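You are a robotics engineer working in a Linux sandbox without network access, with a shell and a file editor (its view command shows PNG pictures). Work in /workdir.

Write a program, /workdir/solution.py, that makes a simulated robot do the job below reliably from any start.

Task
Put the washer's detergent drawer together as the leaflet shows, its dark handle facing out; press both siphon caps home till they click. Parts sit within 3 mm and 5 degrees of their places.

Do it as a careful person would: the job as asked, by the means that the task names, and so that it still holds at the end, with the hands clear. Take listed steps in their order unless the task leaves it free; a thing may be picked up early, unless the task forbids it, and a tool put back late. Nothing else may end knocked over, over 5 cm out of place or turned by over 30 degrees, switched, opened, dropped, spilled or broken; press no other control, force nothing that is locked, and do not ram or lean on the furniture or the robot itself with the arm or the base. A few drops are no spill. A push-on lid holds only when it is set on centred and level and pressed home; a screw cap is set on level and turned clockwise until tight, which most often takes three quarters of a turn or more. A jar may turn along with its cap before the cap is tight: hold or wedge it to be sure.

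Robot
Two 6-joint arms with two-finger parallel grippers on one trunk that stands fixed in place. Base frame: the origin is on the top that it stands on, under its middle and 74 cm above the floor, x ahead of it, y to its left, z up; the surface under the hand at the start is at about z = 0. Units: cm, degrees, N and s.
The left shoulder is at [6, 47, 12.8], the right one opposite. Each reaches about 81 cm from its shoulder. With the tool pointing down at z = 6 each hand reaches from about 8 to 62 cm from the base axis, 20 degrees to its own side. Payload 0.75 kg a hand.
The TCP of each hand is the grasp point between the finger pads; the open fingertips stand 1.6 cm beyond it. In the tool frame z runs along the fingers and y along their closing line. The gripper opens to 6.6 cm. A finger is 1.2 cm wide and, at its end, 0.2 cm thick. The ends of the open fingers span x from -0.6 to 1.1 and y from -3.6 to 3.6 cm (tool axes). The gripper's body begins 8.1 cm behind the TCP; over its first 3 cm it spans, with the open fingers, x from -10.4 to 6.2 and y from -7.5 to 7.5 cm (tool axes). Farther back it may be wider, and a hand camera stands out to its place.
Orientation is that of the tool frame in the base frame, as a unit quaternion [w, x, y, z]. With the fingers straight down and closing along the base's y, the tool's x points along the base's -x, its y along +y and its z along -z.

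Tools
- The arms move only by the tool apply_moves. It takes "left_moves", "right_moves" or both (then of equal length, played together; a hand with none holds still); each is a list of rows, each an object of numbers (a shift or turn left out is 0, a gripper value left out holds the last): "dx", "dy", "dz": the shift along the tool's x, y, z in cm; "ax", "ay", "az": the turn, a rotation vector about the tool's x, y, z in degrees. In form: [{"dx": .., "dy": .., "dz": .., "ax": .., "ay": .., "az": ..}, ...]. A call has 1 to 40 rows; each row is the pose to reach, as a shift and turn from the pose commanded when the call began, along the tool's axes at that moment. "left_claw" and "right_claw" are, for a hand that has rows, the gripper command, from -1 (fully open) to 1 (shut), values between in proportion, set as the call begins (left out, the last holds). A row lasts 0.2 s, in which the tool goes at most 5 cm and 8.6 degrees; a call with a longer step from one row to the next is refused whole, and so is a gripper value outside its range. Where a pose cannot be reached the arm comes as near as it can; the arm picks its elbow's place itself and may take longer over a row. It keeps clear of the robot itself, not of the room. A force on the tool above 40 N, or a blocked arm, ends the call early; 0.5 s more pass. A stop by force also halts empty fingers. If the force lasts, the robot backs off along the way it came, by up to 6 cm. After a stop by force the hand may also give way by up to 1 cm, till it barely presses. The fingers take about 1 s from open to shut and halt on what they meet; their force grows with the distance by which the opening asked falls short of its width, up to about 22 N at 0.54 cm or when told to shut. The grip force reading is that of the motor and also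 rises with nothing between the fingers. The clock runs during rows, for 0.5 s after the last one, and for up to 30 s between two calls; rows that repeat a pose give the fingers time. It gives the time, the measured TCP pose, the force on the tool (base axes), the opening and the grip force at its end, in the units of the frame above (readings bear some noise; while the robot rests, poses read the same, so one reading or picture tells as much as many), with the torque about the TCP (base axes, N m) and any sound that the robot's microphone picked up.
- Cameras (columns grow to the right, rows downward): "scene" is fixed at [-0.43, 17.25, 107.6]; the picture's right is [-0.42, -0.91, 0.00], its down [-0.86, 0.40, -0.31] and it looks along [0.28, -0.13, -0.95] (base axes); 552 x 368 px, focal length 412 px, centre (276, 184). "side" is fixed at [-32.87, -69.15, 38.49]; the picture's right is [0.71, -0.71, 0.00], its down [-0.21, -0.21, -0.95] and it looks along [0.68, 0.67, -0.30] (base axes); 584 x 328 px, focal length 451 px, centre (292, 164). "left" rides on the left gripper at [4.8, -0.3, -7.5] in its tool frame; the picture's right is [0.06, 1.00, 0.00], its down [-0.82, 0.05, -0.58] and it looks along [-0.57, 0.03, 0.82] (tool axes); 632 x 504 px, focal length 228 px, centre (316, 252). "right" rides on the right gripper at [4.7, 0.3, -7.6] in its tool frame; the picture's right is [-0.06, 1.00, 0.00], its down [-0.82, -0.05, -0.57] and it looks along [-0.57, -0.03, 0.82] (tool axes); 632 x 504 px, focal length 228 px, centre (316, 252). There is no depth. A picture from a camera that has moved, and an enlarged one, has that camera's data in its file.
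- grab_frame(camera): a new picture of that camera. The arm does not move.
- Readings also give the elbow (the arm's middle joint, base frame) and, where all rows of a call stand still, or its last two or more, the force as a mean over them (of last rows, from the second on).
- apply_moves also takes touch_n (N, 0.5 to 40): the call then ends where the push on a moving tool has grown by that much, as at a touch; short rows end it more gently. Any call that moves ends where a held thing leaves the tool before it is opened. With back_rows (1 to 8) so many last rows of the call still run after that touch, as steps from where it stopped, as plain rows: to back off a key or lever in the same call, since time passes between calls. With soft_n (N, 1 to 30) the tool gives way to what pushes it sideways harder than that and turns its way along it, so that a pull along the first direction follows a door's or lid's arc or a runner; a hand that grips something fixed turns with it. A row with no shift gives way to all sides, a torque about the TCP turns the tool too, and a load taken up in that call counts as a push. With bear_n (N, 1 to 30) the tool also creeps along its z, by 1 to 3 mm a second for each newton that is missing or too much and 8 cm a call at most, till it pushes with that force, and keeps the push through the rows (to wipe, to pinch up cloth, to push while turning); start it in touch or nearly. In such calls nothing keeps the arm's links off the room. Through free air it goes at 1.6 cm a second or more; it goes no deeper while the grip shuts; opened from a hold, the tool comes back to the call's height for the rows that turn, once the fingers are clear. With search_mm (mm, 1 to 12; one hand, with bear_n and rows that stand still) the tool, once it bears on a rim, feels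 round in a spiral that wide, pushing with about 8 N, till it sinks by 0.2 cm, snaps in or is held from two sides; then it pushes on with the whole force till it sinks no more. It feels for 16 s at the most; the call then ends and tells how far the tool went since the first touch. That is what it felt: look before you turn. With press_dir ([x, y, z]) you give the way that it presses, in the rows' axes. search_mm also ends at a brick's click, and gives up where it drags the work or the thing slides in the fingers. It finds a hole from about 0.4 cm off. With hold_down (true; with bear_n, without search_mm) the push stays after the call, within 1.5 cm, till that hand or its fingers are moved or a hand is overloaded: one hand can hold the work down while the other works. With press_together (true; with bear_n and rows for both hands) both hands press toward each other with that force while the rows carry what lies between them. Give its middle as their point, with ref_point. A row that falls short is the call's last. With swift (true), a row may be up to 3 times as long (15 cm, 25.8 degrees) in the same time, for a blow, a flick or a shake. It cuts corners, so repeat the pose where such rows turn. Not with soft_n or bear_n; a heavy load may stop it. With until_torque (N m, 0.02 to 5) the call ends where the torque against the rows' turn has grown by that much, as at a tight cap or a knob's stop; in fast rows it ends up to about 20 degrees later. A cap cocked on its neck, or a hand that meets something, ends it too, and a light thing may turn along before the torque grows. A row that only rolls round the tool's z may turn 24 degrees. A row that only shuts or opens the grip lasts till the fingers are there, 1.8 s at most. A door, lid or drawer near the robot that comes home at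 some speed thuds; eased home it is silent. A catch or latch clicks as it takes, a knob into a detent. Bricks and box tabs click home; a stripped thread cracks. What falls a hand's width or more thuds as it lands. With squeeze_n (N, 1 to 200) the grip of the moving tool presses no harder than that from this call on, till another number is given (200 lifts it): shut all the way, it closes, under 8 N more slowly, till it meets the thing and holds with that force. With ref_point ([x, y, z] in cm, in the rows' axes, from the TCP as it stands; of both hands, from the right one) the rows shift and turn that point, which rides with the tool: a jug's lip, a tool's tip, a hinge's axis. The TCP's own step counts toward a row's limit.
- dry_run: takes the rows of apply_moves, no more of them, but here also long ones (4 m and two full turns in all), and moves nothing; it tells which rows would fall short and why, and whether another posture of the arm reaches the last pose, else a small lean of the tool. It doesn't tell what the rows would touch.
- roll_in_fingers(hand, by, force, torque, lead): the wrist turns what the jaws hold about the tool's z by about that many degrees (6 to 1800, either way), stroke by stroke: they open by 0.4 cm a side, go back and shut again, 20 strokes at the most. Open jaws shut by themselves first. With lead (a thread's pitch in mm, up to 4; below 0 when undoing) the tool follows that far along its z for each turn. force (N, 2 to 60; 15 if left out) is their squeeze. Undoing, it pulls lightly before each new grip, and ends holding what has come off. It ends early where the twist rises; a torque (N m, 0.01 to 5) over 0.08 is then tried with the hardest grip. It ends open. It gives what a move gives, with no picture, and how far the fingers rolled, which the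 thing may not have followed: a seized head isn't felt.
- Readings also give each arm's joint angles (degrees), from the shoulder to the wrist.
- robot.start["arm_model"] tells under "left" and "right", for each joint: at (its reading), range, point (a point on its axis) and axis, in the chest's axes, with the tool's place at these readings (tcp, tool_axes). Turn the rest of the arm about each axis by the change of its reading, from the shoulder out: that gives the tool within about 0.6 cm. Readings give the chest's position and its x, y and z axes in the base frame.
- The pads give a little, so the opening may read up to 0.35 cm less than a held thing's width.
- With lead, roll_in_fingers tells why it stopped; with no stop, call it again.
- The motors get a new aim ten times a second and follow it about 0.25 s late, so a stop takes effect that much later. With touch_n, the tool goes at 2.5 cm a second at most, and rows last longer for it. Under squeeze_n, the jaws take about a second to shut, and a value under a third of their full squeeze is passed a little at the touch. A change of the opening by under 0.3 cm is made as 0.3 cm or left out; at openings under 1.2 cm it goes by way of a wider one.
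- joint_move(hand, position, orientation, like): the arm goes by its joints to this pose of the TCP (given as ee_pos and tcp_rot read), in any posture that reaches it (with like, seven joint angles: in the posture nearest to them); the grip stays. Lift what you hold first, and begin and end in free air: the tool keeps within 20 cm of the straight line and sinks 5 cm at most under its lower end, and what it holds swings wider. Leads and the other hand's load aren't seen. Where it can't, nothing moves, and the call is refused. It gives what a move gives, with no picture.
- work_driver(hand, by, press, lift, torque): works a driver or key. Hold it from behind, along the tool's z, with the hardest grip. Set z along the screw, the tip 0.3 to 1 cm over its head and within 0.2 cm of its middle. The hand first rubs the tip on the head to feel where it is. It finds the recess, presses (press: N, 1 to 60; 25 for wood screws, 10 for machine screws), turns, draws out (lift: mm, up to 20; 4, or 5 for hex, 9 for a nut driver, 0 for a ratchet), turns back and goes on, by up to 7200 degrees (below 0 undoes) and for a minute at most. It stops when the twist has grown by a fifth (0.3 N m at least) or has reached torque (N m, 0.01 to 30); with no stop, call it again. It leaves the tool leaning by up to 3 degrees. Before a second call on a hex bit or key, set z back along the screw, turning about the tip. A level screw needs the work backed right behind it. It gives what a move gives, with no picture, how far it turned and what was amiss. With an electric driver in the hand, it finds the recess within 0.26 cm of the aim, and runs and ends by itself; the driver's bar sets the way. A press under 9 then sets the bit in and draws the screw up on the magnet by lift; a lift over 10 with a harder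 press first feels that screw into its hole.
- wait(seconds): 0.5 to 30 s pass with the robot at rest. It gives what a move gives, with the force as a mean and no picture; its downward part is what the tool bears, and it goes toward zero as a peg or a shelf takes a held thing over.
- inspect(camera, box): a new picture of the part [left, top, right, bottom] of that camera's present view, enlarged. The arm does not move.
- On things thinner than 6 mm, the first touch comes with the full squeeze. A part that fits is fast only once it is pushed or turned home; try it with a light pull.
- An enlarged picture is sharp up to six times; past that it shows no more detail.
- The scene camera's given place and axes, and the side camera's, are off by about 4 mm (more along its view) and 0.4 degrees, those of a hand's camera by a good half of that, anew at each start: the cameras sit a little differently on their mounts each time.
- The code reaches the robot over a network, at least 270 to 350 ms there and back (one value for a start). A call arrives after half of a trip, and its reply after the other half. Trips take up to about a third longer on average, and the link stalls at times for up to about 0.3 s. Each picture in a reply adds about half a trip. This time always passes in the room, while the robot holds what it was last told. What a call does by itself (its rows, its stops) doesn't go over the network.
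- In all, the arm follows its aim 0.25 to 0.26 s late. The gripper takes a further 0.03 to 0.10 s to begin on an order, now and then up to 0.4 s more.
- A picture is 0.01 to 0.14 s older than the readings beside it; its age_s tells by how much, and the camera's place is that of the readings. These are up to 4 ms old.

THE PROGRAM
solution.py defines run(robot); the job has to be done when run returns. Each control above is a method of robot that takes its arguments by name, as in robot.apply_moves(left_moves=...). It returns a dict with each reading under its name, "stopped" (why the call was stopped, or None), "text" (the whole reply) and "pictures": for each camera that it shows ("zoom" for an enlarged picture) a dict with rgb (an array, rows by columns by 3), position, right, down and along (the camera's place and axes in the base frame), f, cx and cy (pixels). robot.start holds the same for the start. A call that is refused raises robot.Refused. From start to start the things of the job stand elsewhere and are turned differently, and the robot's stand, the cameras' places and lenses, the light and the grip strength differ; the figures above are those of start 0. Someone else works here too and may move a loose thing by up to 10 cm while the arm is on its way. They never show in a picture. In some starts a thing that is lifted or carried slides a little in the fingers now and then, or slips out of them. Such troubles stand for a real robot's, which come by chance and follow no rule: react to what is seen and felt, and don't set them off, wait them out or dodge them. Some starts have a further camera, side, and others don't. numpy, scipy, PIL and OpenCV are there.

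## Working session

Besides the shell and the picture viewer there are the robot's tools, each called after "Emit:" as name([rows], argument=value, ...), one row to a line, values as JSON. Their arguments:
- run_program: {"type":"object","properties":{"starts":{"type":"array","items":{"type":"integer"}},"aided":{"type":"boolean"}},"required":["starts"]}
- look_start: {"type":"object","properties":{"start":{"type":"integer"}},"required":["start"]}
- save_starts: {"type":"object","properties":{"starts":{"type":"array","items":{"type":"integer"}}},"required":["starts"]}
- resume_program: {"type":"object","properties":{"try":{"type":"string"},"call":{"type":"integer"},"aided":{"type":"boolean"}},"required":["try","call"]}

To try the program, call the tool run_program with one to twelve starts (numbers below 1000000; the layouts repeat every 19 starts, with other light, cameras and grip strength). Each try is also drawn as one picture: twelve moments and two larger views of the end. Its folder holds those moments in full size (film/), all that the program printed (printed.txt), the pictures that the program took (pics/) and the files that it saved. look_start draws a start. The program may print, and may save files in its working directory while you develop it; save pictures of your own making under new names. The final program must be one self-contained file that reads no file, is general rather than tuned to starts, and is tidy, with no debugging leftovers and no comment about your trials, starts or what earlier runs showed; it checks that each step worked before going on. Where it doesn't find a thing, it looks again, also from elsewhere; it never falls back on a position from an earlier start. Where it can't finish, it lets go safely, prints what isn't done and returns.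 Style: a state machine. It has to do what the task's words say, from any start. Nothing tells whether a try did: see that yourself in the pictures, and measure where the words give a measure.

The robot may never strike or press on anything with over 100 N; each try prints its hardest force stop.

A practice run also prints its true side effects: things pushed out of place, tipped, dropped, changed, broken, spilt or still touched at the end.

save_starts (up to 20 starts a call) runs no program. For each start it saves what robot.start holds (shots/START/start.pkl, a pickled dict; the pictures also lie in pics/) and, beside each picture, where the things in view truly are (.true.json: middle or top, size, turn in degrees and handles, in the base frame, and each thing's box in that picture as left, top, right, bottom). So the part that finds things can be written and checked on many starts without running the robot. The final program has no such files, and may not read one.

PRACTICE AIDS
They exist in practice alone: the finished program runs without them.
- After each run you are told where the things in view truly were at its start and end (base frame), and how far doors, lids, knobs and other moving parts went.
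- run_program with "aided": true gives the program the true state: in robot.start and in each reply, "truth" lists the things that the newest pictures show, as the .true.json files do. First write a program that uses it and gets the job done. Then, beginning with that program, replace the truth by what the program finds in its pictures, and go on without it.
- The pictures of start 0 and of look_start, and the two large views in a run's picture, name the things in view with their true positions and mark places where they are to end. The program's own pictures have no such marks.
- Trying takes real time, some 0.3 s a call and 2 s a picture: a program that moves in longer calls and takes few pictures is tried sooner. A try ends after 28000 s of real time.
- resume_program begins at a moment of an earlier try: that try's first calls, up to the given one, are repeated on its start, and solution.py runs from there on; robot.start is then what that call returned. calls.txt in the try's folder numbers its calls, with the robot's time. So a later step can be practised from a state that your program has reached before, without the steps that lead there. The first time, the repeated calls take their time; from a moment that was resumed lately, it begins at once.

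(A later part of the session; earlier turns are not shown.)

```bash
cd /workdir && cat dev/p00_head.py dev/p10_geom.py dev/p15_kin.py dev/p17_calib.py dev/p20_shapes.py
```

```text
import collections
import functools
import itertools
import math

import cv2
import numpy as np
from scipy.spatial.distance import cdist
from scipy.spatial.transform import Rotation

# ----------------------------------------------------------------------------
# Poses: 4 x 4 matrices in cm; angles are degrees unless a name says otherwise
# ----------------------------------------------------------------------------

UP = np.array([0.0, 0.0, 1.0])


def unit(v):
    v = np.asarray(v, float)
    return v / np.maximum(np.linalg.norm(v, axis=-1, keepdims=True), 1e-12)


def pose(p=(0, 0, 0), R=None):
    T = np.eye(4)
    T[:3, 3] = p
    if R is not None:
        T[:3, :3] = R
    return T


def shift(x=0.0, y=0.0, z=0.0):
    return pose((x, y, z))


def turn(axis, angle):
    c, s = math.cos(math.radians(angle)), math.sin(math.radians(angle))
    i, j = {"x": (1, 2), "y": (2, 0), "z": (0, 1)}[axis]
    T = np.eye(4)
    T[i, i], T[i, j], T[j, i], T[j, j] = c, -s, s, c
    return T


def inv(T):
    return pose(-T[:3, :3].T @ T[:3, 3], T[:3, :3].T)


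def carry(T, points):
    return np.asarray(points, float) @ T[:3, :3].T + T[:3, 3]


def from_twist(v):
    """The pose for a shift (cm) and a rotation vector (radians)."""
    return pose(v[:3], cv2.Rodrigues(np.array(v[3:], float))[0])


def to_twist(T):
    return np.r_[T[:3, 3], Rotation.from_matrix(T[:3, :3]).as_rotvec()]


def gap(A, B):
    """The distance and the angle between two poses."""
    v = to_twist(inv(A) @ B)
    return float(np.linalg.norm(v[:3])), math.degrees(np.linalg.norm(v[3:]))


def yaw_of(T):
    return math.degrees(math.atan2(T[1, 0], T[0, 0]))


def wrap(angle):
    return (angle + 180.0) % 360.0 - 180.0


def angle_between(a, b):
    return math.degrees(math.acos(float(np.clip(unit(a) @ unit(b), -1, 1))))


def skew(v):
    return np.array([[0, -v[2], v[1]], [v[2], 0, -v[0]], [-v[1], v[0], 0]])


def adjoint(T):
    A = np.zeros((6, 6))
    A[:3, :3] = A[3:, 3:] = T[:3, :3]
    A[:3, 3:] = skew(T[:3, 3]) @ T[:3, :3]
    return A


# ----------------------------------------------------------------------------
# Kinematics of an arm
# ----------------------------------------------------------------------------

SHOULDER = np.array([6.0, 47.0, 12.8])
UPPER_ARM, FOREARM, HAND = np.array([6.0, 0.0, 30.0]), 30.0, 20.0
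SIDE = {"left": -1, "right": 1}
# The waist stops short of its range: beyond this the arm meets the robot's body.
JOINT_LOW = np.array([-55.0, -70.0, 20.0, -120.0, 12.0, -168.0])
JOINT_HIGH = np.array([76.0, 66.0, 160.0, 120.0, 122.0, 168.0])
# About how far a degree of each joint moves the hand, in cm.
LEVERS = np.array([0.8, 0.8, 0.7, 0.35, 0.35, 0.15])


def headroom(q):
    return float(np.minimum(q - JOINT_LOW, JOINT_HIGH - q).min())


def shoulder(side):
    return SHOULDER * (1, -SIDE[side], 1)


def chain(side, q):
    """The poses of the shoulder, the elbow, the wrist and the tool."""
    s = SIDE[side]
    base = pose(shoulder(side)) @ turn("z", s * q[0]) @ turn("y", q[1])
    elbow = base @ pose(UPPER_ARM) @ turn("y", q[2])
    wrist = elbow @ shift(z=FOREARM) @ turn("z", s * q[3]) @ turn("y", q[4])
    return base, elbow, wrist, wrist @ turn("z", s * q[5]) @ shift(z=HAND)


def joints_for(side, T):
    """The joint angles, elbow up, for a tool pose; None if it is too far off."""
    s, upper = SIDE[side], math.hypot(UPPER_ARM[0], UPPER_ARM[2])
    x, y, z = T[:3, 3] - HAND * T[:3, 2] - shoulder(side)
    reach = math.sqrt(x * x + y * y + z * z)
    if not 5 < reach < upper + FOREARM:
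        return None
    waist, slope = math.degrees(math.atan2(y, x)), math.degrees(math.acos(z / reach))
    first = slope - math.degrees(math.acos((reach ** 2 + upper ** 2 - FOREARM ** 2) / (2 * reach * upper)))
    second = slope + math.degrees(math.acos((reach ** 2 + FOREARM ** 2 - upper ** 2) / (2 * reach * FOREARM)))
    lift = first - math.degrees(math.atan2(UPPER_ARM[0], UPPER_ARM[2]))
    R = (turn("z", waist) @ turn("y", second))[:3, :3].T @ T[:3, :3]
    roll, pitch, spin = math.atan2(R[1, 2], R[0, 2]), math.acos(min(1, max(-1, R[2, 2]))), math.atan2(R[2, 1], -R[2, 0])
    return np.array([s * waist, lift, second - lift, s * math.degrees(roll), math.degrees(pitch), s * math.degrees(spin)])


class Calibration:
    """How an arm truly stands for given readings: offsets of its joints, base and camera."""

    PRIOR = np.r_[np.full(6, 2.5), 0.7, 0.7, 0.3, np.full(3, 0.22), np.radians(np.full(3, 0.25))]
    NOISE = np.r_[np.full(3, 0.1), np.radians(np.full(3, 0.17))]

    def __init__(self, side, mount):
        self.side, self.told_mount = side, mount
        self.offsets, self.covariance = np.zeros(15), np.diag(self.PRIOR ** 2)
        self.sightings = []

    def mount(self):
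        return self.told_mount @ from_twist(self.offsets[9:])

    def links(self, q):
        return [shift(*self.offsets[6:9]) @ T for T in chain(self.side, q + self.offsets[:6])]

    def camera(self, q):
        return self.links(q)[3] @ self.mount()

    def readings_for(self, T):
        q = joints_for(self.side, shift(*-self.offsets[6:9]) @ T)
        return None if q is None else q - self.offsets[:6]

    def _slopes(self, q):
        back, kept = inv(self.camera(q)), self.offsets
        columns = []
        for nudge in 1e-4 * np.eye(len(kept)):
            self.offsets = kept + nudge
            columns.append(to_twist(back @ self.camera(q)) / 1e-4)
        self.offsets = kept
        return np.array(columns).T

    def doubt(self, q):
        """The covariance of the camera's pose at these readings."""
        J = self._slopes(q)
        return J @ self.covariance @ J.T + np.diag(self.NOISE ** 2)

    def learn(self, q, camera, covariance):
        """Take in where the camera was found to be at these readings."""
        self.sightings.append((q, camera, np.linalg.inv(covariance + np.diag(self.NOISE ** 2))))
        for _ in range(2):
            H, b = np.diag(self.PRIOR ** -2.0), -self.offsets / self.PRIOR ** 2
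            for joints, seen, weight in self.sightings:
                J = self._slopes(joints)
                H, b = H + J.T @ weight @ J, b + J.T @ weight @ to_twist(inv(self.camera(joints)) @ seen)
            self.covariance = np.linalg.inv(H)
            self.offsets = self.offsets + self.covariance @ b
# ----------------------------------------------------------------------------
# Shapes of the parts
# ----------------------------------------------------------------------------

def block(x0, x1, y0, y1, z0, z1):
    return np.array([[x0, y0, z0], [x1, y1, z1]], float)


def slab(x, y, size_x, size_y, z0, z1):
    return block(x - size_x / 2, x + size_x / 2, y - size_y / 2, y + size_y / 2, z0, z1)


BEVEL = 0.04


class Shape:
    """A part of one colour, made of blocks and upright rods, with points along its edges.

    `blocks` give edges except within `blanks`, `hiders` only hide what is behind them,
    `rods` are (x, y, radius, z0, z1) and `marks` are (block, face normal, colour) patches.
    """

    def __init__(self, colour, blocks=(), hiders=(), rods=(), marks=(), blanks=(), step=0.25):
        self.colour, self.rods, self.step, self.blanks = colour, list(rods), step, list(blanks)
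        self.solid = np.array(list(blocks) + list(hiders)).reshape(-1, 2, 3)
        self.boxes = np.array(list(self.solid) + [slab(x, y, 2 * r, 2 * r, a, b) for x, y, r, a, b in rods])
        self.bounds = np.array([self.boxes[:, 0].min(0), self.boxes[:, 1].max(0)])
        self.middle = self.bounds.mean(0)
        rims = [[x + r * math.cos(a), y + r * math.sin(a), z] for x, y, r, *ends in rods for z in ends
                for a in np.arange(8) * math.pi / 4]
        self.corners = np.array([c for box in self.solid for c in itertools.product(*box.T)] + rims)
        found = [self._block_edges(b) for b in blocks] + [self._mark_edges(*m) for m in marks]
        found = [edge for edges in found for edge in edges]
        self.edges = [np.concatenate(c) for c in zip(*found)] if found else None

    def _line(self, box, axis, corner):
        count = max(2, round((box[1, axis] - box[0, axis]) / self.step))
        points = np.tile(corner, (count, 1))
        points[:, axis] = box[0, axis] + (np.arange(count) + 0.5) / count * (box[1, axis] - box[0, axis])
        return points

    def _filled(self, points):
        p, boxes = points[:, None], np.array(list(self.solid) + self.blanks)
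        return ((p > boxes[:, 0]) & (p < boxes[:, 1])).all(2).any(1)

    def _block_edges(self, box):
        """Per outer edge: points, the normals of its two faces, and no mark colour."""
        for a, b, c in ((0, 1, 2), (1, 2, 0), (2, 0, 1)):
            for sb, sc in itertools.product((0, 1), (0, 1)):
                corner = np.zeros(3)
                corner[b], corner[c] = box[sb, b], box[sc, c]
                n1, n2 = np.eye(3)[b] * (2 * sb - 1), np.eye(3)[c] * (2 * sc - 1)
                p = self._line(box, a, corner)
                p = p[~(self._filled(p + 0.02 * (n1 - n2)) | self._filled(p + 0.02 * (n2 - n1)))]
                yield p, np.tile(n1, (len(p), 1)), np.tile(n2, (len(p), 1)), np.full(len(p), "", "U6")

    def _mark_edges(self, box, normal, colour):
        """Per side of a patch: points, its normal, the way out of it, and its colour."""
        c = int(np.argmax(np.abs(normal)))
        for a, b in itertools.permutations([i for i in range(3) if i != c]):
            if box[1, a] - box[0, a] < 0.5:
                continue
            for sb in (0, 1):
                corner = np.zeros(3)
                corner[b], corner[c] = box[sb, b], box[int(normal[c] > 0), c]
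                p = self._line(box, a, corner)
                out = np.eye(3)[b] * (2 * sb - 1)
                yield p, np.tile(normal, (len(p), 1)), np.tile(out, (len(p), 1)), np.full(len(p), colour, "U6")

    def outline(self, eye):
        """Edges facing an eye: points, tangents, ways outward, kinds and colours.

        The kind is 0 at an outline, 1 at a crease under a top face and 2 at a mark.
        """
        found = []
        if self.edges is not None:
            p, n1, n2, mark = self.edges
            ray = unit(eye - p)
            f1, f2 = (ray * n1).sum(1), (ray * n2).sum(1)
            is_mark = mark != ""
            crease = (np.minimum(f1, f2) > 0) & ~is_mark
            swap = np.where(crease, n2[:, 2] > 0.5, (f2 > f1) & ~is_mark)
            face, out = np.where(swap[:, None], n2, n1), np.where(swap[:, None], n1, n2)
            facing = np.where(swap, f2, f1)
            keep = (facing > 0.1) & ~(crease & ((face[:, 2] < 0.5) | (np.minimum(f1, f2) < 0.08)))
            kind = np.where(is_mark, 2, crease.astype(int))
            colour = np.where(is_mark, mark, self.colour)
            found.append([v[keep] for v in (p, np.cross(n1, n2), out, kind, colour)])
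        for rod in self.rods:
            p, tangent, out = self._rod_outline(rod, eye)
            found.append([p, tangent, out, np.zeros(len(p), int), np.full(len(p), self.colour, "U6")])
        return [np.concatenate(c) for c in zip(*found)]

    def _rod_outline(self, rod, eye):
        x, y, r, z0, z1 = rod
        axis = np.array([x, y, 0.0])
        away = eye - axis
        heading = math.atan2(away[1], away[0])
        half = math.acos(min(1.0, r / max(math.hypot(away[0], away[1]), 1e-6)))
        pieces = []
        heights = np.arange(z0 + 0.3, z1 - 0.25, self.step / 2)
        for a in (heading - half, heading + half) if half > 0 else ():
            out = np.tile([math.cos(a), math.sin(a), 0.0], (len(heights), 1))
            pieces.append((axis + r * out + heights[:, None] * UP, np.tile(UP, (len(heights), 1)), out))
        a = np.arange(0, 2 * math.pi, self.step / 2 / r)
        radial = np.c_[np.cos(a), np.sin(a), 0 * a]
        for z, sign in ((z0, -1), (z1, 1)):
            p = axis + r * radial + z * UP
            side_seen, end_seen = ((eye - p) * radial).sum(1) > 0, sign * (eye[2] - z) > 0
            keep = side_seen != end_seen
            out = unit(radial + sign * UP)
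            pieces.append(((p - BEVEL * out)[keep], np.cross(UP, radial)[keep], out[keep]))
        return [np.concatenate(c) for c in zip(*pieces)]

    def hit(self, eye, points):
        """How far toward each point, as a fraction of the way, a ray from the eye meets the shape."""
        ray = points - eye
        ray = np.where(np.abs(ray) < 1e-9, 1e-9, ray)
        first = np.full(len(points), np.inf)
        for lo, hi in self.solid:
            a, b = (lo - eye) / ray, (hi - eye) / ray
            enter, leave = np.minimum(a, b).max(1), np.maximum(a, b).min(1)
            first = np.where((enter < leave) & (enter > 0), np.minimum(first, enter), first)
        for x, y, r, z0, z1 in self.rods:
            e = eye[:2] - (x, y)
            qa, qb = (ray[:, :2] ** 2).sum(1), ray[:, :2] @ e
            root = np.sqrt(np.maximum(qb ** 2 - qa * (e @ e - (r - 0.03) ** 2), 0))
            a, b = (z0 + 0.05 - eye[2]) / ray[:, 2], (z1 - 0.05 - eye[2]) / ray[:, 2]
            enter = np.maximum((-qb - root) / qa, np.minimum(a, b))
            leave = np.minimum((-qb + root) / qa, np.maximum(a, b))
            first = np.where((enter < leave) & (enter > 0), np.minimum(first, enter), first)
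        return first
```

```bash
cd /workdir && cat dev/p25_things.py dev/p30_vision.py
```

```text
# ----------------------------------------------------------------------------
# The things of the job
# ----------------------------------------------------------------------------

FLOOR, RIM, LEDGE = 0.4, 4.4, 0.6
DIVIDER_X, BAY_X = 2.7, {"blue": 0.0, "green": 5.5}
POST_Y, POST_TOP, INSERT_Y, GATE_X, GATE_Y, PEG_Y, PEG_TOP = 6.3, 3.5, -4.0, -5.75, 1.0, -10.95, 3.2
CAP_RADIUS, CAP_LENGTH = 1.05, 5.6
HOLDER_FLOOR, HOLDER_PITCH = 0.8, 4.5
LEAFLET_LEAN, LEAFLET_DEPTH = 30.0, 19.0
FINGERTIP, FULL_OPENING = 1.6, 6.6
HALF_TURN = turn("z", 180)
SWIVELS = (0, -14, 14, -28, 28)


def tool_down(yaw, lean=0.0):
    """The tool pointing down; a lean moves the wrist toward `yaw` and raises the camera's side."""
    return turn("z", yaw) @ turn("y", 180 + lean)


def with_tip_at(tip, attitude):
    return pose(tip) @ attitude @ shift(z=-FINGERTIP)


class Grip:
    """A tool pose in a thing's frame, and the width that the fingers close on."""

    def __init__(self, T, width):
        self.T, self.width = T, width
        self.wide, self.loose = min(FULL_OPENING, width + 2.6), min(FULL_OPENING, width + 1.4)


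def top_grips(place, width, leans):
    """Grips across the y of `place`, with the lower corner of the fingertips at its origin."""
    leans = sorted({sign * lean for lean in leans for sign in (-1, 1)})
    return [Grip(place @ with_tip_at(0.6 * abs(math.sin(math.radians(lean))) * UP, tool_down(yaw, lean)), width)
            for lean in leans for yaw in (0, 180)]


class Node:
    """Something with a pose: a camera, or a thing."""

    def __init__(self, T=None):
        self.T = None if T is None else T.copy()


class Thing(Node):
    """Something on the table. Its pose is None while it is not known.

    `rest` is its pose when it rests at the origin, `twins` are the turns that
    leave it alike, and `backward` is the turn that leaves only its outline alike.
    """

    def __init__(self, name, shape, grips=(), rest=np.eye(4), twins=(np.eye(4),), backward=None):
        super().__init__()
        self.name, self.shape, self.grips = name, shape, grips
        self.rest, self.twins, self.backward = rest, twins, backward

    def middle(self):
        return carry(self.T, self.shape.middle)


class Part(Thing):
    """A thing that goes into the drawer.

    `seat` is its place in the drawer's frame, `entry` the height above that at which
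    it first meets the drawer and `let_go` the height at which the fingers open. Dark
    `spots` on lighter `ground` show which way round it lies. `swivels` are the angles
    by which closing fingers may turn it on the table.
    """

    def __init__(self, name, shape, grips, seat, entry, let_go=0.0, spots=None, ground=None, swivels=(0,), **more):
        super().__init__(name, shape, grips, **more)
        self.seat, self.entry, self.let_go = seat, entry, let_go
        self.spots, self.ground, self.swivels = spots, ground, swivels
        self.seated = False
        (x0, y0, _), (x1, y1, _) = shape.bounds
        self.feet = np.array([[x0, 0, 0], [x1, 0, 0], [0, y0, 0], [0, y1, 0]])


def make_drawer():
    """Origin under the middle of the tub; y runs from the front to the back."""
    tub = [block(-8.5, -8.2, -10, 10, 0, RIM), block(8.2, 8.5, -10, 10, 0, RIM),
           block(-8.2, 8.2, -10, -9.7, 0, RIM), block(-8.2, 8.2, 9.7, 10, 0, RIM),
           block(-7, 7, -12.1, -10, 0, LEDGE)]
    hiders = [block(-8.2, 8.2, -9.7, 9.7, 0, FLOOR), slab(-3.4, GATE_Y, 0.8, 1.0, 0, RIM),
              slab(-7.9, GATE_Y, 0.6, 1.0, 0, RIM)]
    hiders += [slab(x, y, 1.0, 0.6, 0, RIM - 0.05) for x in (-DIVIDER_X, DIVIDER_X) for y in (-9.4, 9.4)]
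    hiders += [slab(x, POST_Y, 1.0, 1.0, 0, POST_TOP) for x in BAY_X.values()]
    hiders += [slab(x, INSERT_Y + y, 3.2, 0.3, 0, 1.2) for x in BAY_X.values() for y in (-2.9, 2.9)]
    hiders += [slab(x, PEG_Y, 0.9, 0.9, 0, PEG_TOP) for x in (-5, 5)]
    marks = [(slab(x, 1.9, 2.4, 1.4, 0, FLOOR + 0.02), UP, colour) for colour, x in BAY_X.items()]
    marks += [(slab(x, 0, 0.23, 17.6, 0, FLOOR + 0.02), UP, "line") for x in (-DIVIDER_X, DIVIDER_X)]
    places = [shift(x, y, RIM - 1.2) @ turn("z", 90) for x, y in ((-8.35, -3), (-8.35, 4), (8.35, 1.5))]
    places += [shift(x, y, RIM - 1.2) for x in (-5.6, 0) for y in (-9.85, 9.85)]
    grips = [grip for place in places for grip in top_grips(place, 0.3, (0, 15, 30))]
    return Thing("drawer", Shape("white", tub, hiders, marks=marks, step=0.3), grips, backward=HALF_TURN)


def make_leaflet():
    """A sheet that leans back toward its y."""
    shape = Shape("white", [block(-21, 21, 0, 0.2, 0, 30.4)], step=0.6)
    return Thing("leaflet", shape, rest=turn("x", -LEAFLET_LEAN))


def make_holder():
    bars = [slab(0, y + side, 10, 0.8, 0, 2.2) for y in (-HOLDER_PITCH, 0, HOLDER_PITCH) for side in (-0.6, 0.6)]
    return Thing("holder", Shape("wood", hiders=[slab(0, 0, 10, 12, 0, HOLDER_FLOOR)] + bars))


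def make_plate(name, colour, length, tab, seat):
    cuts = [slab(x, 0, 0.8, 0.4, -0.02, 0.4) for x in (-length / 2 + 0.05, length / 2 - 0.05)]
    shape = Shape(colour, [slab(0, 0, length, 0.3, 0, 4.0), slab(0, 0, tab, 0.3, 4.0, 5.8)],
                  step=0.25 if length > 10 else 0.12, blanks=cuts)
    grips = top_grips(shift(z=4.35), 0.3, (0, 12, 24, 36))
    return Part(name, shape, grips, seat, RIM - FLOOR, rest=shift(z=HOLDER_FLOOR), twins=(np.eye(4), HALF_TURN))


def make_insert(name, colour):
    walls = [slab(x, 0, 0.28, 5.4, 0, 3.8) for x in (-2.31, 2.31)]
    walls += [slab(0, y, 4.34, 0.28, 0, 3.8) for y in (-2.56, 2.56)]
    hiders = [slab(0, 0, 4.4, 4.9, 0, 0.3), slab(0, 0, 4.4, 0.4, 0, 3.8)]
    shape = Shape(colour, walls + [slab(0, 0, 2.6, 0.4, 3.8, 5.8)], hiders, step=0.15)
    grips = top_grips(shift(z=4.25), 0.4, (0, 12, 24, 36, 46, 55))
    grips += top_grips(shift(z=2.2) @ turn("z", 90), 4.9, (46, 55, 62))
    seat = shift(BAY_X[colour], INSERT_Y, FLOOR)
    return Part(name, shape, grips, seat, RIM - FLOOR, swivels=SWIVELS, twins=(np.eye(4), HALF_TURN))


def make_fascia():
    """The handle is on the side of -y."""
    shape = Shape("white", [slab(0, 0, 19.0, 1.8, 0, 6.0)], [block(-5.5, 5.5, -1.3, -0.9, 3.0, 4.4)])
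    grips = top_grips(shift(z=4.3), 1.8, (0, 12, 24, 36, 46))
    along = np.arange(-4.5, 5, 1.0)
    spots = np.array([[x, y, z] for x in along for y, z in ((-1.32, 3.7), (-1.1, 4.42))])
    ground = np.array([[x, y, z] for x in along for y, z in ((-0.92, 5.3), (0, 6.02))])
    return Part("fascia", shape, grips, shift(0, PEG_Y, LEDGE), RIM - LEDGE, 0.0, spots, ground, backward=HALF_TURN)


def make_cap(colour):
    """Origin in the middle of the mouth; z runs to the closed end, and x down when it lies."""
    shape = Shape(colour, rods=[(0, 0, CAP_RADIUS, 0, CAP_LENGTH)], step=0.2)
    grips = [Grip(shift(z=4.3 if slant < 60 else 2.8) @ tool_down(yaw, lean) @ shift(z=0.55 - FINGERTIP), 2 * CAP_RADIUS)
             for slant in (40, 47, 54, 70, 90, 110, 130) for yaw, lean in ((0, -slant), (180, slant))]
    ring = np.array([[math.cos(a), math.sin(a), 0.0] for a in np.arange(12) * math.pi / 6])
    return Part(f"{colour} cap", shape, grips, shift(BAY_X[colour], POST_Y, FLOOR), POST_TOP - FLOOR, 1.2,
                0.25 * ring - 0.02 * UP, 0.83 * ring - 0.02 * UP, SWIVELS,
                rest=shift(-CAP_LENGTH / 2, 0, CAP_RADIUS) @ turn("y", 90),
                twins=[turn("z", a) for a in range(0, 360, 15)], backward=shift(z=CAP_LENGTH) @ turn("x", 180))


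def make_parts():
    """The parts in the order of the leaflet."""
    dividers = [make_plate(f"{name} divider", "grey", 19.2, 4.0, shift(x, 0, FLOOR) @ turn("z", 90))
                for name, x in (("right", DIVIDER_X), ("left", -DIVIDER_X))]
    gate = make_plate("gate", "yellow", 4.8, 2.4, shift(GATE_X, GATE_Y, FLOOR))
    inserts = [make_insert("softener insert", "blue"), make_insert("bleach insert", "green")]
    return [make_cap("blue"), make_cap("green"), *dividers, gate, *inserts, make_fascia()]
# ----------------------------------------------------------------------------
# Seeing: shapes are fitted to the edges in pictures
# ----------------------------------------------------------------------------

def ramp(x, low, high):
    return np.clip((x - low) / (high - low), 0.0, 1.0)


def likeness(rgb, colour):
    """How much each pixel looks like a paint, from 0 to 1."""
    r, g, b = np.moveaxis(np.log(rgb + 8.0), -1, 0)
    if colour == "blue":
        return ramp(b - r, 0.25, 0.6) * ramp(b - g, 0.1, 0.35)
    if colour == "green":
        return ramp(g - r, 0.12, 0.4) * ramp(g - b, 0.2, 0.5)
    if colour == "yellow":
        return ramp(g - b, 0.5, 0.9) * ramp(r - g, 0.42, 0.3) * ramp(r - g, -0.15, -0.05)
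    neutral = ramp(r - b, 0.62, 0.4) * ramp(r - b, -0.5, -0.3) * ramp(g - r, 0.25, 0.12)
    if colour == "white":
        return neutral * ramp(g, math.log(50), math.log(80))
    if colour == "grey":
        return neutral * ramp(g, math.log(32), math.log(48))
    if colour == "dark":
        return ramp(rgb.max(-1), 50, 30)
    return np.ones_like(r)


def told_pose(picture):
    u, _, vt = np.linalg.svd(np.array([picture[k] for k in ("right", "down", "along")]).T)
    return pose(picture["position"], u @ vt)


class View:
    """A picture; `camera` is the node of the camera that took it."""

    def __init__(self, picture, camera=None, blind=None):
        self.rgb = picture["rgb"].astype(np.float32)
        self.f, self.centre = picture["f"], np.array([picture["cx"], picture["cy"]]) - 0.5
        self.told = told_pose(picture)
        self.camera = camera or Node(self.told)
        self.size = np.array(self.rgb.shape[1::-1])
        self.soft = cv2.GaussianBlur(self.rgb, (0, 0), 0.7)
        self.blind = np.zeros(self.rgb.shape[:2], np.float32) if blind is None else blind

    def project(self, in_camera):
        return self.f * in_camera[..., :2] / np.maximum(in_camera[..., 2:], 0.5) + self.centre

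    def pixels(self, points):
        return self.project(carry(inv(self.camera.T), points))

    def rays(self, pixels):
        flat = (np.asarray(pixels, float) - self.centre) / self.f
        return np.concatenate([flat, np.ones_like(flat[..., :1])], -1) @ self.camera.T[:3, :3].T

    def on_level(self, pixels, z):
        """Where the rays through pixels cross the height z."""
        rays, eye = self.rays(pixels), self.camera.T[:3, 3]
        return eye + rays * (z - eye[2]) / np.minimum(rays[..., 2:], -1e-3)

    def sample(self, image, pixels, outside=0):
        grid = pixels.reshape(len(pixels), -1, 2).astype(np.float32)
        values = cv2.remap(image, grid, None, cv2.INTER_LINEAR, borderValue=(outside,) * 3)
        return values.reshape(pixels.shape[:-1] + image.shape[2:])


class Edges:
    """The edges of a part that a view should show, and where it shows such edges."""

    def __init__(self, view, part, others=()):
        self.view, self.part = view, part
        to_camera = inv(view.camera.T) @ part.T
        eye = inv(to_camera)[:3, 3]
        p, tangent, out, kind, colour = part.shape.outline(eye)
        c = carry(to_camera, p)
        u = view.project(c)
        along = view.project(carry(to_camera, p + 0.01 * tangent)) - u
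        stretch = np.linalg.norm(along, axis=1) / 0.01 * c[:, 2] / view.f
        n = unit(along[:, ::-1] * (1, -1))
        n *= np.sign(((view.project(carry(to_camera, p + 0.01 * out)) - u) * n).sum(1))[:, None]
        keep = (c[:, 2] > 2) & (u > 3).all(1) & (u < view.size - 4).all(1) & (stretch > 0.25)
        keep &= part.shape.hit(eye, p) > 1 - 0.12 / np.maximum(c[:, 2], 1)
        for other in others:
            if other is not part:
                to_other = inv(other.T) @ part.T
                keep &= other.shape.hit(carry(to_other, eye), carry(to_other, p)) > 1
        self.p, self.u, self.n, self.kind, self.colour = (v[keep] for v in (p, u, n, kind, colour))
        self.scale = view.f / c[keep, 2]
        beyond = view.rays(self.u + self.n * np.maximum(2.5, 0.08 * self.scale)[:, None]) @ part.T[:3, :3]
        self.alone = np.isinf(part.shape.hit(eye, eye + beyond)) & (self.kind == 0)

    def search(self, reach, most=4):
        """Look `reach` pixels to each side of every point and keep the best few edges."""
        if not len(self.p):
            self.found, self.weight = np.zeros((2, 0, most))
            return self
        view, pad = self.view, 3
        s = np.arange(-math.ceil(reach) - pad, math.ceil(reach) + pad + 1.0)
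        line = self.u[:, None] + s[None, :, None] * self.n[:, None]
        side = self.n[:, None, ::-1] * (1, -1)
        rgb = sum(view.sample(view.soft, line + k * side) for k in (-1.5, 0, 1.5)) / 3
        hidden = view.sample(view.blind, line, outside=1) > 0.05
        hidden |= view.sample(np.zeros_like(view.blind), line, outside=1) > 0.05
        slope = np.gradient(rgb, axis=1)
        fall = -slope.mean(2)
        inner, outer = np.roll(rgb, 2, 1), np.roll(rgb, -2, 1)
        inside, outside = np.zeros((2,) + fall.shape)
        for colour in set(self.colour):
            rows = self.colour == colour
            inside[rows], outside[rows] = likeness(inner[rows], colour), likeness(outer[rows], colour)
        strength = np.sqrt((slope ** 2).mean(2))
        white, line_mark = (self.colour == "white")[:, None], (self.colour == "line")[:, None]
        plain = white | (self.colour == "grey")[:, None]
        crease, alone = (self.kind == 1)[:, None], self.alone[:, None]
        fits = np.where(crease, fall > 0, 1.0) * inside
        fits = np.where(white & ~crease, np.maximum(fall > 0, alone * (1 - outside)) * inside, fits)
        fits = np.where(~plain & (alone | (self.kind == 2)[:, None]), np.clip(2 * (inside - outside), 0, 1), fits)
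        fits = np.where(line_mark, (fall < 0) * likeness(outer, "white"), fits)
        left, right = np.roll(strength, 1, 1), np.roll(strength, -1, 1)
        peak = (strength >= left) & (strength > right) & ~(hidden | np.roll(hidden, 2, 1) | np.roll(hidden, -2, 1))
        contrast = strength / (rgb.mean(2) + 40)
        weight = peak * fits * ramp(contrast, 0.006, 0.05)
        weight[:, :pad] = weight[:, -pad:] = 0
        offset = s + 0.5 * (left - right) / np.minimum(left - 2 * strength + right, -1e-6)
        best = np.argsort(-weight * (1 + contrast), axis=1)[:, :most]
        self.found, self.weight = np.take_along_axis(offset, best, 1), np.take_along_axis(weight, best, 1)
        self.open = ~hidden[:, len(s) // 2 - 2:len(s) // 2 + 3].any(1)
        return self

    def misfit(self):
        """For the present poses: pixels to each edge found, and their slopes for part and camera."""
        to_camera = inv(self.view.camera.T) @ self.part.T
        c = carry(to_camera, self.p)
        moved = ((self.view.project(c) - self.u) * self.n).sum(1)
        g = np.c_[self.n, -(self.n * c[:, :2]).sum(1) / c[:, 2]] * (self.view.f / c[:, 2:])
        h = g @ to_camera[:3, :3]
        return self.found - moved[:, None], np.c_[h, np.cross(self.p, h)], -np.c_[g, np.cross(c, g)]

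    def sharpness(self):
        """The spread, in pixels, of well-fitted edges."""
        return np.hypot(0.6, 0.02 * self.scale)

    def support(self):
        """How many of the points that can be seen lie on an edge, and how many can be seen."""
        if not len(self.p):
            return 0.0, 0
        near = np.abs(self.misfit()[0]) < 2 * self.sharpness()[:, None]
        return float((np.minimum(2 * self.weight, 1) * near).max(1)[self.open].sum()), int(self.open.sum())


class Tie:
    """What is known beforehand of a node's pose, in the frame of `base` if there is one."""

    def __init__(self, node, cm, degrees, T=None, base=None):
        self.node, self.base = node, base
        self.T = T if T is not None else node.T.copy() if base is None else inv(base.T) @ node.T
        self.sigma = np.r_[np.broadcast_to(cm, 3), np.radians(np.broadcast_to(degrees, 3))]


def relax(edges, ties, nodes, spread, rounds=3):
    """Move the nodes so that the edges fit; returns the covariance of their poses."""
    slot = {id(node): slice(6 * i, 6 * i + 6) for i, node in enumerate(nodes)}

    def add(blocks, wanted, weight):
        J = np.zeros((len(wanted), len(b)))
        for node, part in blocks:
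            if id(node) in slot:
                J[:, slot[id(node)]] = part
        H[:] += J.T @ (J * weight[:, None])
        b[:] += J.T @ (wanted * weight)

    for _ in range(rounds):
        H, b = 1e-6 * np.eye(6 * len(nodes)), np.zeros(6 * len(nodes))
        for e in edges:
            if len(e.p):
                miss, by_part, by_camera = e.misfit()
                sigma = np.maximum(spread, e.sharpness())
                share = e.weight * np.exp(-0.5 * (miss / sigma[:, None]) ** 2)
                total = share.sum(1)
                wanted = (share * miss).sum(1) / np.maximum(total, 1e-9)
                weight = 0.25 * total / (total + 0.2) / sigma ** 2
                add([(e.part, by_part), (e.view.camera, by_camera)], wanted, weight)
        for tie in ties:
            now = tie.node.T if tie.base is None else inv(tie.base.T) @ tie.node.T
            blocks = [(tie.node, np.eye(6)), (tie.base, -adjoint(inv(now)))]
            add(blocks, -to_twist(inv(tie.T) @ now), tie.sigma ** -2.0)
        step = np.linalg.solve(H, b)
        for node in nodes:
            node.T = node.T @ from_twist(step[slot[id(node)]])
    return np.linalg.inv(H)


def fit(pairs, ties, others=(), reach=8.0):
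    """Fit the tied nodes to (view, part) pairs, from `reach` pixels off down to a fraction of one."""
    nodes = list({id(tie.node): tie.node for tie in ties}.values())
    while True:
        edges = [Edges(view, part, others).search(max(reach, 4)) for view, part in pairs]
        for spread in (reach / 2, reach / 3, reach / 4):
            covariance = relax(edges, ties, nodes, spread)
        if reach <= 3:
            return edges, covariance
        reach = max(3, reach / 2.5)
```

```bash
cd /workdir && cat dev/p40_room.py dev/p45_hand.py dev/p50_plan.py
```

```text
# ----------------------------------------------------------------------------
# Keeping clear: the arms are balls (x, y, z, radius), the room is boxes
# ----------------------------------------------------------------------------

# A finger's sections: z, half of the spread along x, y beyond the opening, radius.
FINGER = np.array([[1.35, 0.38, 0.08, 0.24], [0.6, 0.55, 0.28, 0.34], [-0.3, 0.75, 0.5, 0.5], [-1.6, 1.05, 0.95, 0.75],
                   [-3.2, 1.4, 1.4, 1.05], [-5.2, 2.0, 1.65, 1.25], [-7.0, 1.3, 1.65, 1.5]])
FINGER_BALLS = 4 * len(FINGER)
PALM = np.array([[x, y, -9.2, 2.4] for x in (-1.0, 1.0) for y in (-6.2, -3.1, 0, 3.1, 6.2)]
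                + [[4.7, 0, -8.3, 2.0], [-8.5, -0.8, -12.2, 3.5], [-8.5, 0.8, -12.2, 3.5], [-4.5, 0, -12.5, 2.6],
                   [0, 0, -13, 3.8]])
HAND_BALLS = FINGER_BALLS + len(PALM)
WRIST = np.array([[0, 0, -16.5, 4.0], [0, 0, -20, 4.6]])
LOWER_LINK = np.array([[0, 0, z, r] for z, r in ((0, 5.5), (5, 4.5), (10, 4.2), (15, 4.0), (20, 4.6), (25, 4.6))])
UPPER_LINK = np.array([[0, 0, z, 4.8] for z in (14, 20, 26, 30)])
FURNITURE = np.array([block(-50, 150, 66, 80, -10, 150), slab(0, 0, 11, 11, 0, 4.5), block(-50, 2.5, -3, 3, 0, 120)]
                     + [slab(6, y, size, size, 0, top) for y in (-47, 47) for size, top in ((19, 2.5), (12, 8))])


def moved_balls(T, balls):
    return np.c_[carry(T, balls[:, :3]), balls[:, 3]]


@functools.lru_cache(maxsize=64)
def tool_balls(opening):
    fingers = [[sx * x, sy * (y + opening / 2), z, r] for sy in (-1, 1) for z, x, y, r in FINGER for sx in (-1, 1)]
    return np.r_[fingers, PALM, WRIST]


def arm_balls(links, opening):
    """The fingers, the rest of the hand, the wrist and the two links, in that order."""
    base, elbow, _, tool = links
    return np.r_[moved_balls(tool, tool_balls(round(opening, 1))), moved_balls(elbow, LOWER_LINK),
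                 moved_balls(base, UPPER_LINK)]


def part_balls(shape, T):
    """Points all over a shape's bounding box."""
    ticks = [np.linspace(lo, hi, 2 + int((hi - lo) / 2.5)) for lo, hi in shape.bounds.T]
    return moved_balls(T, np.array([[*p, 0.0] for p in itertools.product(*ticks)]))


def ball_gap(some, others):
    return float((cdist(some[:, :3], others[:, :3]) - some[:, 3:] - others[:, 3]).min(initial=np.inf))


class Room:
    """What an arm has to keep clear of: (pose, boxes) groups, and the balls of the other arm."""

    def __init__(self, groups, balls=np.zeros((0, 4))):
        self.groups, self.balls = list(groups), balls
        frames = np.array([inv(T @ pose(box.mean(0)))[:3] for T, boxes in self.groups for box in boxes])
        self.axes, self.origins = frames[:, :, :3].reshape(-1, 3).T, frames[:, :, 3].reshape(-1)
        self.halves = np.array([(box[1] - box[0]) / 2 for _, boxes in self.groups for box in boxes])

    def plus(self, shape, T):
        return Room(self.groups + [(T, shape.boxes)], self.balls)

    def gap(self, balls, table=True):
        """The least distance of these balls from anything."""
        out = np.abs(balls[:, :3] @ self.axes + self.origins).reshape(len(balls), -1, 3) - self.halves
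        distance = np.sqrt((np.maximum(out, 0) ** 2).sum(2)) + np.minimum(out.max(2), 0)
        least = min((distance.min(1) - balls[:, 3]).min(), ball_gap(balls, self.balls) - 1.0)
        return min(least, (balls[:, 2] - balls[:, 3]).min()) if table else least

    def clearance(self, links, opening, load=None):
        """The least gap of an arm, with the balls of its load in the tool's frame, from the room and itself."""
        balls = arm_balls(links, opening)
        if load is not None:
            balls = np.r_[moved_balls(links[3], load), balls]
        rest = len(WRIST) + len(LOWER_LINK) + len(UPPER_LINK)
        own = ball_gap(balls[:-rest - 1], balls[len(WRIST) - rest:-len(UPPER_LINK) - 1])
        own = min(own, ball_gap(balls[:-rest], balls[-len(UPPER_LINK):]))
        return min(self.gap(balls), own + 2.0)
# ----------------------------------------------------------------------------
# Moving an arm
# ----------------------------------------------------------------------------

class Trouble(Exception):
    """A step has not worked."""


class Link:
    """The robot and its latest readings."""

    def __init__(self, robot):
        self.robot, self.reply = robot, robot.start

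    def act(self, control, **arguments):
        self.reply = getattr(self.robot, control)(**arguments)
        return self.reply

    def picture(self, camera, box=None):
        if box is None:
            return self.robot.grab_frame(camera=camera)["pictures"][camera]
        return self.robot.inspect(camera=camera, box=box)["pictures"]["zoom"]


class Hand:
    """An arm with soft joints, which is steered by its joint readings.

    Friction holds each joint back, so the command has to lead it; `lead` keeps
    track of by how much, for either direction. `drift` is the calibration's
    remaining error near the present pose, as last seen by the hand's camera.
    """

    SLACK = np.array([0.2, 0.9, 0.4, 0.2, 0.22, 0.2])
    STIFFNESS = np.array([43.0, 265.0, 227.0, 10.0, 37.0, 10.0])
    TIPS = np.array([[0, 0, FINGERTIP], [3.0, 0, FINGERTIP], [-3.0, 0, FINGERTIP]])

    def __init__(self, link, side):
        self.link, self.side = link, side
        self.calibration = Calibration(side, inv(self.reading()) @ told_pose(link.reply["pictures"][side]))
        self.aim, self.lead = self.joints(), np.array([-self.SLACK, self.SLACK])
        self.drift = np.eye(4)
        self.load, self.grip = None, None

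    def reading(self):
        w, x, y, z = self.link.reply[f"{self.side}_tcp_rot"]
        return pose(self.link.reply[f"{self.side}_ee_pos"], Rotation.from_quat([x, y, z, w]).as_matrix())

    def joints(self):
        q = joints_for(self.side, self.reading())
        return np.delete(self.link.reply[f"{self.side}_joint angles"], 2) if q is None else q

    def opening(self):
        return self.link.reply[f"{self.side}_opening"]

    def links(self, q=None):
        return [self.drift @ T for T in self.calibration.links(self.joints() if q is None else q)]

    def tool(self):
        return self.links()[3]

    def balls(self):
        return arm_balls(self.links(), self.opening())

    def load_balls(self):
        return None if self.load is None else part_balls(self.load.shape, inv(self.grip))

    def solve(self, T, spare=0.0):
        """The readings that put the tool at T with `spare` degrees left in every joint, or None."""
        q = self.calibration.readings_for(inv(self.drift) @ T)
        return q if q is not None and headroom(q) >= spare else None

    def send(self, aims, pace=1.0, rests=0, **options):
        """Lead the joints through these commands, at a fraction of the top speed."""
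        path, last = [], self.aim
        for aim in aims:
            count = math.ceil(max(1e-6, np.abs(aim - last) @ LEVERS / (6.0 * pace)))
            while True:
                leg = [last + (aim - last) * k / count for k in range(count + 1)]
                steps = [gap(a, b) for a, b in itertools.pairwise(chain(self.side, q)[3] for q in leg)]
                if (np.max(steps, 0) <= np.array([4.5, 8.0]) * pace).all():
                    break
                count += 1
            path, last = path + leg[1:], aim
        path += [last] * rests
        for first in range(0, len(path), 40):
            self._send_rows(path[first:first + 40], options)

    def _send_rows(self, path, options):
        back = inv(chain(self.side, self.aim)[3])
        twists = [to_twist(back @ chain(self.side, q)[3]) for q in path]
        rows = [dict(zip(("dx", "dy", "dz", "ax", "ay", "az"), map(float, np.r_[v[:3], np.degrees(v[3:])])))
                for v in twists]
        reply = self.link.act("apply_moves", **{f"{self.side}_moves": rows}, **options)
        self.aim = path[-1]
        if self.load is not None:
            self.load.T = self.tool() @ inv(self.grip)
        amiss = reply["stopped"] or next((key for key in reply if key.startswith(f"{self.side} hand")), None)
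        if amiss:
            self.resume()
            raise Trouble(f"the {self.side} arm was stopped: {amiss}")

    def resume(self):
        """After a stop the robot holds the pose that it reads."""
        self.aim = self.joints()

    def travel(self, route):
        """Go through free air by these joint readings."""
        self.drift = np.eye(4)
        legs = itertools.pairwise([self.joints()] + route)
        aims = [to + self._lead_for(to - since) for since, to in legs]
        self.send(aims, pace=0.85 if self.load is None else 0.6, rests=1)
        self.lead += np.clip(route[-1] - self.joints(), -1.0, 1.0) * 0.7

    def _lead_for(self, way):
        return np.where(way > 0, self.lead[1], self.lead[0])

    def step(self, T, learn=True, pace=0.5, fine=0.04):
        """One straight move toward T. Joints that would move the tool by under `fine` cm stay put."""
        now, start = self.joints(), self.tool()
        twist = to_twist(inv(start) @ T)
        count = math.ceil(max(1e-6, np.linalg.norm(twist[:3]) / 1.5, np.linalg.norm(twist[3:]) / 0.1))
        line = [self.solve(start @ from_twist(twist * k / count), -3) for k in range(1, count + 1)]
        if any(q is None for q in line):
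            raise Trouble(f"the {self.side} arm cannot reach its aim")
        middle, half = self.lead.mean(0), (self.lead[1] - self.lead[0]) / 4
        held = now + np.clip(self.aim - now, middle - half, middle + half)
        way = line[-1] - now
        moving = np.abs(way) * LEVERS > fine * np.array([1.3, 2, 1.5, 1, 1, 1])
        self.send([np.where(moving, q + self._lead_for(way), held) for q in line], pace)
        if learn:
            self._learn_lead(moving, np.sign(way), self.joints() - now, line[-1] - self.joints())

    def _learn_lead(self, moving, sign, moved, short):
        change = np.where(moved * sign > 0.05, 0.6 * short, sign * np.clip(np.abs(short), 0.1, 0.5))
        for j in np.flatnonzero(moving):
            used = int(sign[j] > 0)
            self.lead[used, j] += np.clip(change[j], -0.6, 0.6)
            width = np.clip(self.lead[1, j] - self.lead[0, j], 0.7 * self.SLACK[j], 3.5 * self.SLACK[j])
            self.lead[1 - used, j] = self.lead[used, j] - sign[j] * width

    def miss(self, T, points=TIPS):
        """How far points of the tool's frame are from where T would put them: sideways, and upward."""
        off = carry(self.tool(), points) - carry(T, points)
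        return np.linalg.norm(off[:, :2], axis=1).max(), off[:, 2].mean()

    def settle(self, T, within, points=TIPS, tries=6):
        """Step toward T till the points are `within` cm of their places sideways, and nearly so in height."""
        for _ in range(tries):
            aside, above = self.miss(T, points)
            if aside <= within and abs(above) <= max(within, 0.2):
                break
            self.step(T)
        return self.miss(T, points)[0]

    def push(self, force):
        """Press with the fingertips, by bending the soft joints as that force (N) would."""
        q = self.joints()
        tip = lambda joints: carry(self.links(joints)[3], self.TIPS[0]) / 100
        torque = np.array([(tip(q + nudge) - tip(q)) @ force / math.radians(0.01) for nudge in 0.01 * np.eye(6)])
        lead = self.lead.mean(0) + (self.lead[1] - self.lead[0]) / 2 * np.clip(torque / self.STIFFNESS * 200, -1, 1)
        self.send([q + lead + np.degrees(torque / self.STIFFNESS)], pace=0.15, rests=1)

    def open(self, width):
        self.load = self.grip = None
        self.send([], rests=1, **{f"{self.side}_claw": max(-1.0, 1 - 2 * width / FULL_OPENING)})

    def shut(self):
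        self.send([], rests=2, **{f"{self.side}_claw": 1.0})
# ----------------------------------------------------------------------------
# Planning: ways through free air, grips, and places to look from
# ----------------------------------------------------------------------------

MARGIN = 2.0
STAND_OFF = 6.0
Move = collections.namedtuple("Move", "cost thing hand grip start end purpose")


def plan_route(hand, room, goal, rng, margin=MARGIN):
    """Joint readings that lead the arm to `goal` clear of the room, or None."""
    start, opening, load = hand.joints(), hand.opening(), hand.load_balls()

    def clearance(q):
        return room.clearance(hand.calibration.links(q), opening, load)

    ends = [(q, clearance(q)) for q in (start, goal)]
    if ends[1][1] < 0:
        return None

    def is_free(q):
        need = min([margin] + [c + 0.15 * np.abs(q - end) @ LEVERS for end, c in ends])
        return clearance(q) >= need - 0.3

    def passable(route):
        points = [a + (b - a) * t for a, b in itertools.pairwise([start] + route)
                  for t in np.linspace(0, 1, 2 + int(np.abs(b - a) @ LEVERS / 2.5))]
        return all(is_free(points[i]) for i in rng.permutation(len(points)))

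    if passable([goal]):
        return [goal]
    for spread in np.linspace(3, 40, 400):
        swerves = spread * (rng.normal(size=(2, 6)) * (0.4, 0.3, 0.6, 0.5, 0.5, 1.0) - (0, 0.9, 0, 0, 0, 0))
        route = [np.clip(q, JOINT_LOW + 3, JOINT_HIGH - 3) for q in np.array([start, goal]) + swerves] + [goal]
        if passable(route):
            return next(r for r in (route[1:], route[::2], route) if passable(r))
    return None


def strain(hand, room, T, opening, least=0.1):
    """How awkward a tool pose is for a hand; infinite where it cannot be taken."""
    q = hand.calibration.readings_for(T)
    if q is None or headroom(q) < 1.5 or q[2] < JOINT_LOW[2] + 6:
        return math.inf
    if room.clearance(hand.calibration.links(q), opening) < least:
        return math.inf
    return float(ramp(headroom(q), 8, 2) + ramp(q[2], 50, 26) + ramp(q[4], 35, 14))


def stood_off(T, distance=STAND_OFF):
    return T @ shift(z=-distance)


def grip_strain(hand, room, T, opening, rise):
    """The strain of coming to a tool pose, and of rising from it with a load."""
    if T[2, 2] > -0.45 or abs(T[2, 1]) > 0.3:
        return math.inf
    cost = (angle_between(T[:3, 2], -UP) / 40) ** 2 + 12 * abs(T[2, 1])
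    for weight, place, least in ((1, T, 0.1), (0.3, stood_off(T), 0.6), (0.3, shift(z=rise) @ T, 0.1)):
        cost += weight * strain(hand, room, place, opening, least)
        if cost == math.inf:
            break
    return cost


def swivelled(thing, T, angle):
    middle = carry(T, thing.shape.middle)
    return pose(middle) @ turn("z", angle) @ pose(-middle) @ T


def holds(hands, room, thing, T, among=None, swivels=(0,), rise=3.0, letting_go=False):
    """For each (hand, grip) that suits a thing at T: the cost, and the thing's like pose for that grip."""
    room, found = room.plus(thing.shape, T), {}
    likes = [(abs(angle) / 10, swivelled(thing, T, angle) @ twin) for angle in swivels for twin in thing.twins]
    for hand, grip in itertools.product(hands, thing.grips) if among is None else among:
        opening = grip.loose if letting_go else grip.wide
        costs = [extra + grip_strain(hand, room, like @ grip.T, opening, rise) for extra, like in likes]
        if min(costs) < math.inf:
            found[hand, grip] = min(costs), likes[int(np.argmin(costs))][1]
    return found


def seat_holds(hands, room, part, drawer_pose):
    """The holds with which a part can be set into the drawer."""
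    seat = shift(z=part.let_go) @ drawer_pose @ part.seat
    found = holds(hands, room, part, seat, rise=part.entry + 1.5 - part.let_go, letting_go=True)
    return {key: (cost, shift(z=-part.let_go) @ T) for key, (cost, T) in found.items()}


def least_cost(found):
    return min((cost for cost, _ in found.values()), default=math.inf)


def cheapest(moves):
    return min((move for move in moves if move), key=lambda move: move.cost, default=None)


def best_move(thing, picks, places, purpose):
    return cheapest(Move(picks[key][0] + places[key][0], thing, *key, picks[key][1], places[key][1], purpose)
                    for key in picks if key in places)


def plan_parking(hands, room, part, picks, seats, rng, keep_off=None):
    """A move of a part to a free spot from which it can go on into its seat, if `seats` has any."""
    moves = []
    for _ in range(2000):
        place = shift(rng.uniform(12, 52), rng.uniform(-38, 38)) @ turn("z", rng.uniform(0, 360)) @ part.rest
        balls = part_balls(part.shape, place)
        if room.gap(balls, table=False) < 3.0 or (keep_off is not None and ball_gap(balls, keep_off) < 12):
            continue
        onward = best_move(part, holds(hands, room, part, place, seats), seats, "seat")
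        first = (onward or not seats) and best_move(part, picks, holds(hands, room, part, place, picks), "park")
        if first:
            way = np.linalg.norm(place[:3, 3] - part.T[:3, 3])
            moves.append(first._replace(cost=first.cost + (onward.cost if onward else 0) + 1.5 + way / 40))
        if len(moves) == 15:
            break
    return cheapest(moves)


def plan_shove(world, parts, rng):
    """A slide of the drawer, short if it can be, after which these parts can be set in."""
    drawer = world.drawer
    inside = [part for part in world.parts if part.seated]
    room = world.room(drawer, *inside)
    picks = holds(world.hands, world.room(drawer), drawer, drawer.T, rise=0)
    floor = min(1.0, room.gap(part_balls(drawer.shape, drawer.T), table=False))
    moves = []
    for count in range(600):
        far = 1.0 if count < 300 else 2.5
        heading, distance, angle = rng.uniform(0, 360), rng.uniform(0, 4.2 * far), rng.uniform(-26, 26) * far
        step = distance * turn("z", heading)[:3, 0]
        way = [pose(t * step) @ swivelled(drawer, drawer.T, t * angle) for t in (0.33, 0.66, 1)]
        if any(room.gap(part_balls(drawer.shape, T), table=False) < floor for T in way):
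            continue
        after = room
        for part in inside:
            after = after.plus(part.shape, way[-1] @ part.seat)
        cost = sum(least_cost(seat_holds(world.hands, after.plus(drawer.shape, way[-1]), part, way[-1])) for part in parts)
        move = cost < math.inf and best_move(drawer, picks, holds(world.hands, after, drawer, way[-1], picks, rise=0), "shove")
        if move:
            moves.append(move._replace(cost=0.5 * move.cost + cost))
        if len(moves) == 15 or (moves and count == 299):
            break
    return cheapest(moves)


def plan_move(world, part, rng):
    """The next move on the way to seating a part, or None if there is none."""
    hands, room = world.hands, world.room(part)
    seats = seat_holds(hands, room, part, world.drawer.T)
    if not seats:
        return plan_shove(world, [p for p in world.parts if not p.seated and p.let_go == 0] or [part], rng)
    picks = holds(hands, room, part, part.T, swivels=part.swivels)
    best = best_move(part, picks, seats, "seat")
    if best and best.cost < least_cost(seats) + 3.0:
        return best
    if picks:
        return cheapest([best, plan_parking(hands, room, part, picks, seats, rng)])
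    for other in world.parts:
        if other is not part and not other.seated and other.T is not None:
            if holds(hands, world.room(part, other), part, part.T, swivels=part.swivels):
                room = world.room(other)
                picks = holds(hands, room, other, other.T, swivels=other.swivels)
                seats = seat_holds(hands, room, other, world.drawer.T)
                return plan_parking(hands, room, other, picks, seats, rng, part_balls(part.shape, part.T))
    return None
```

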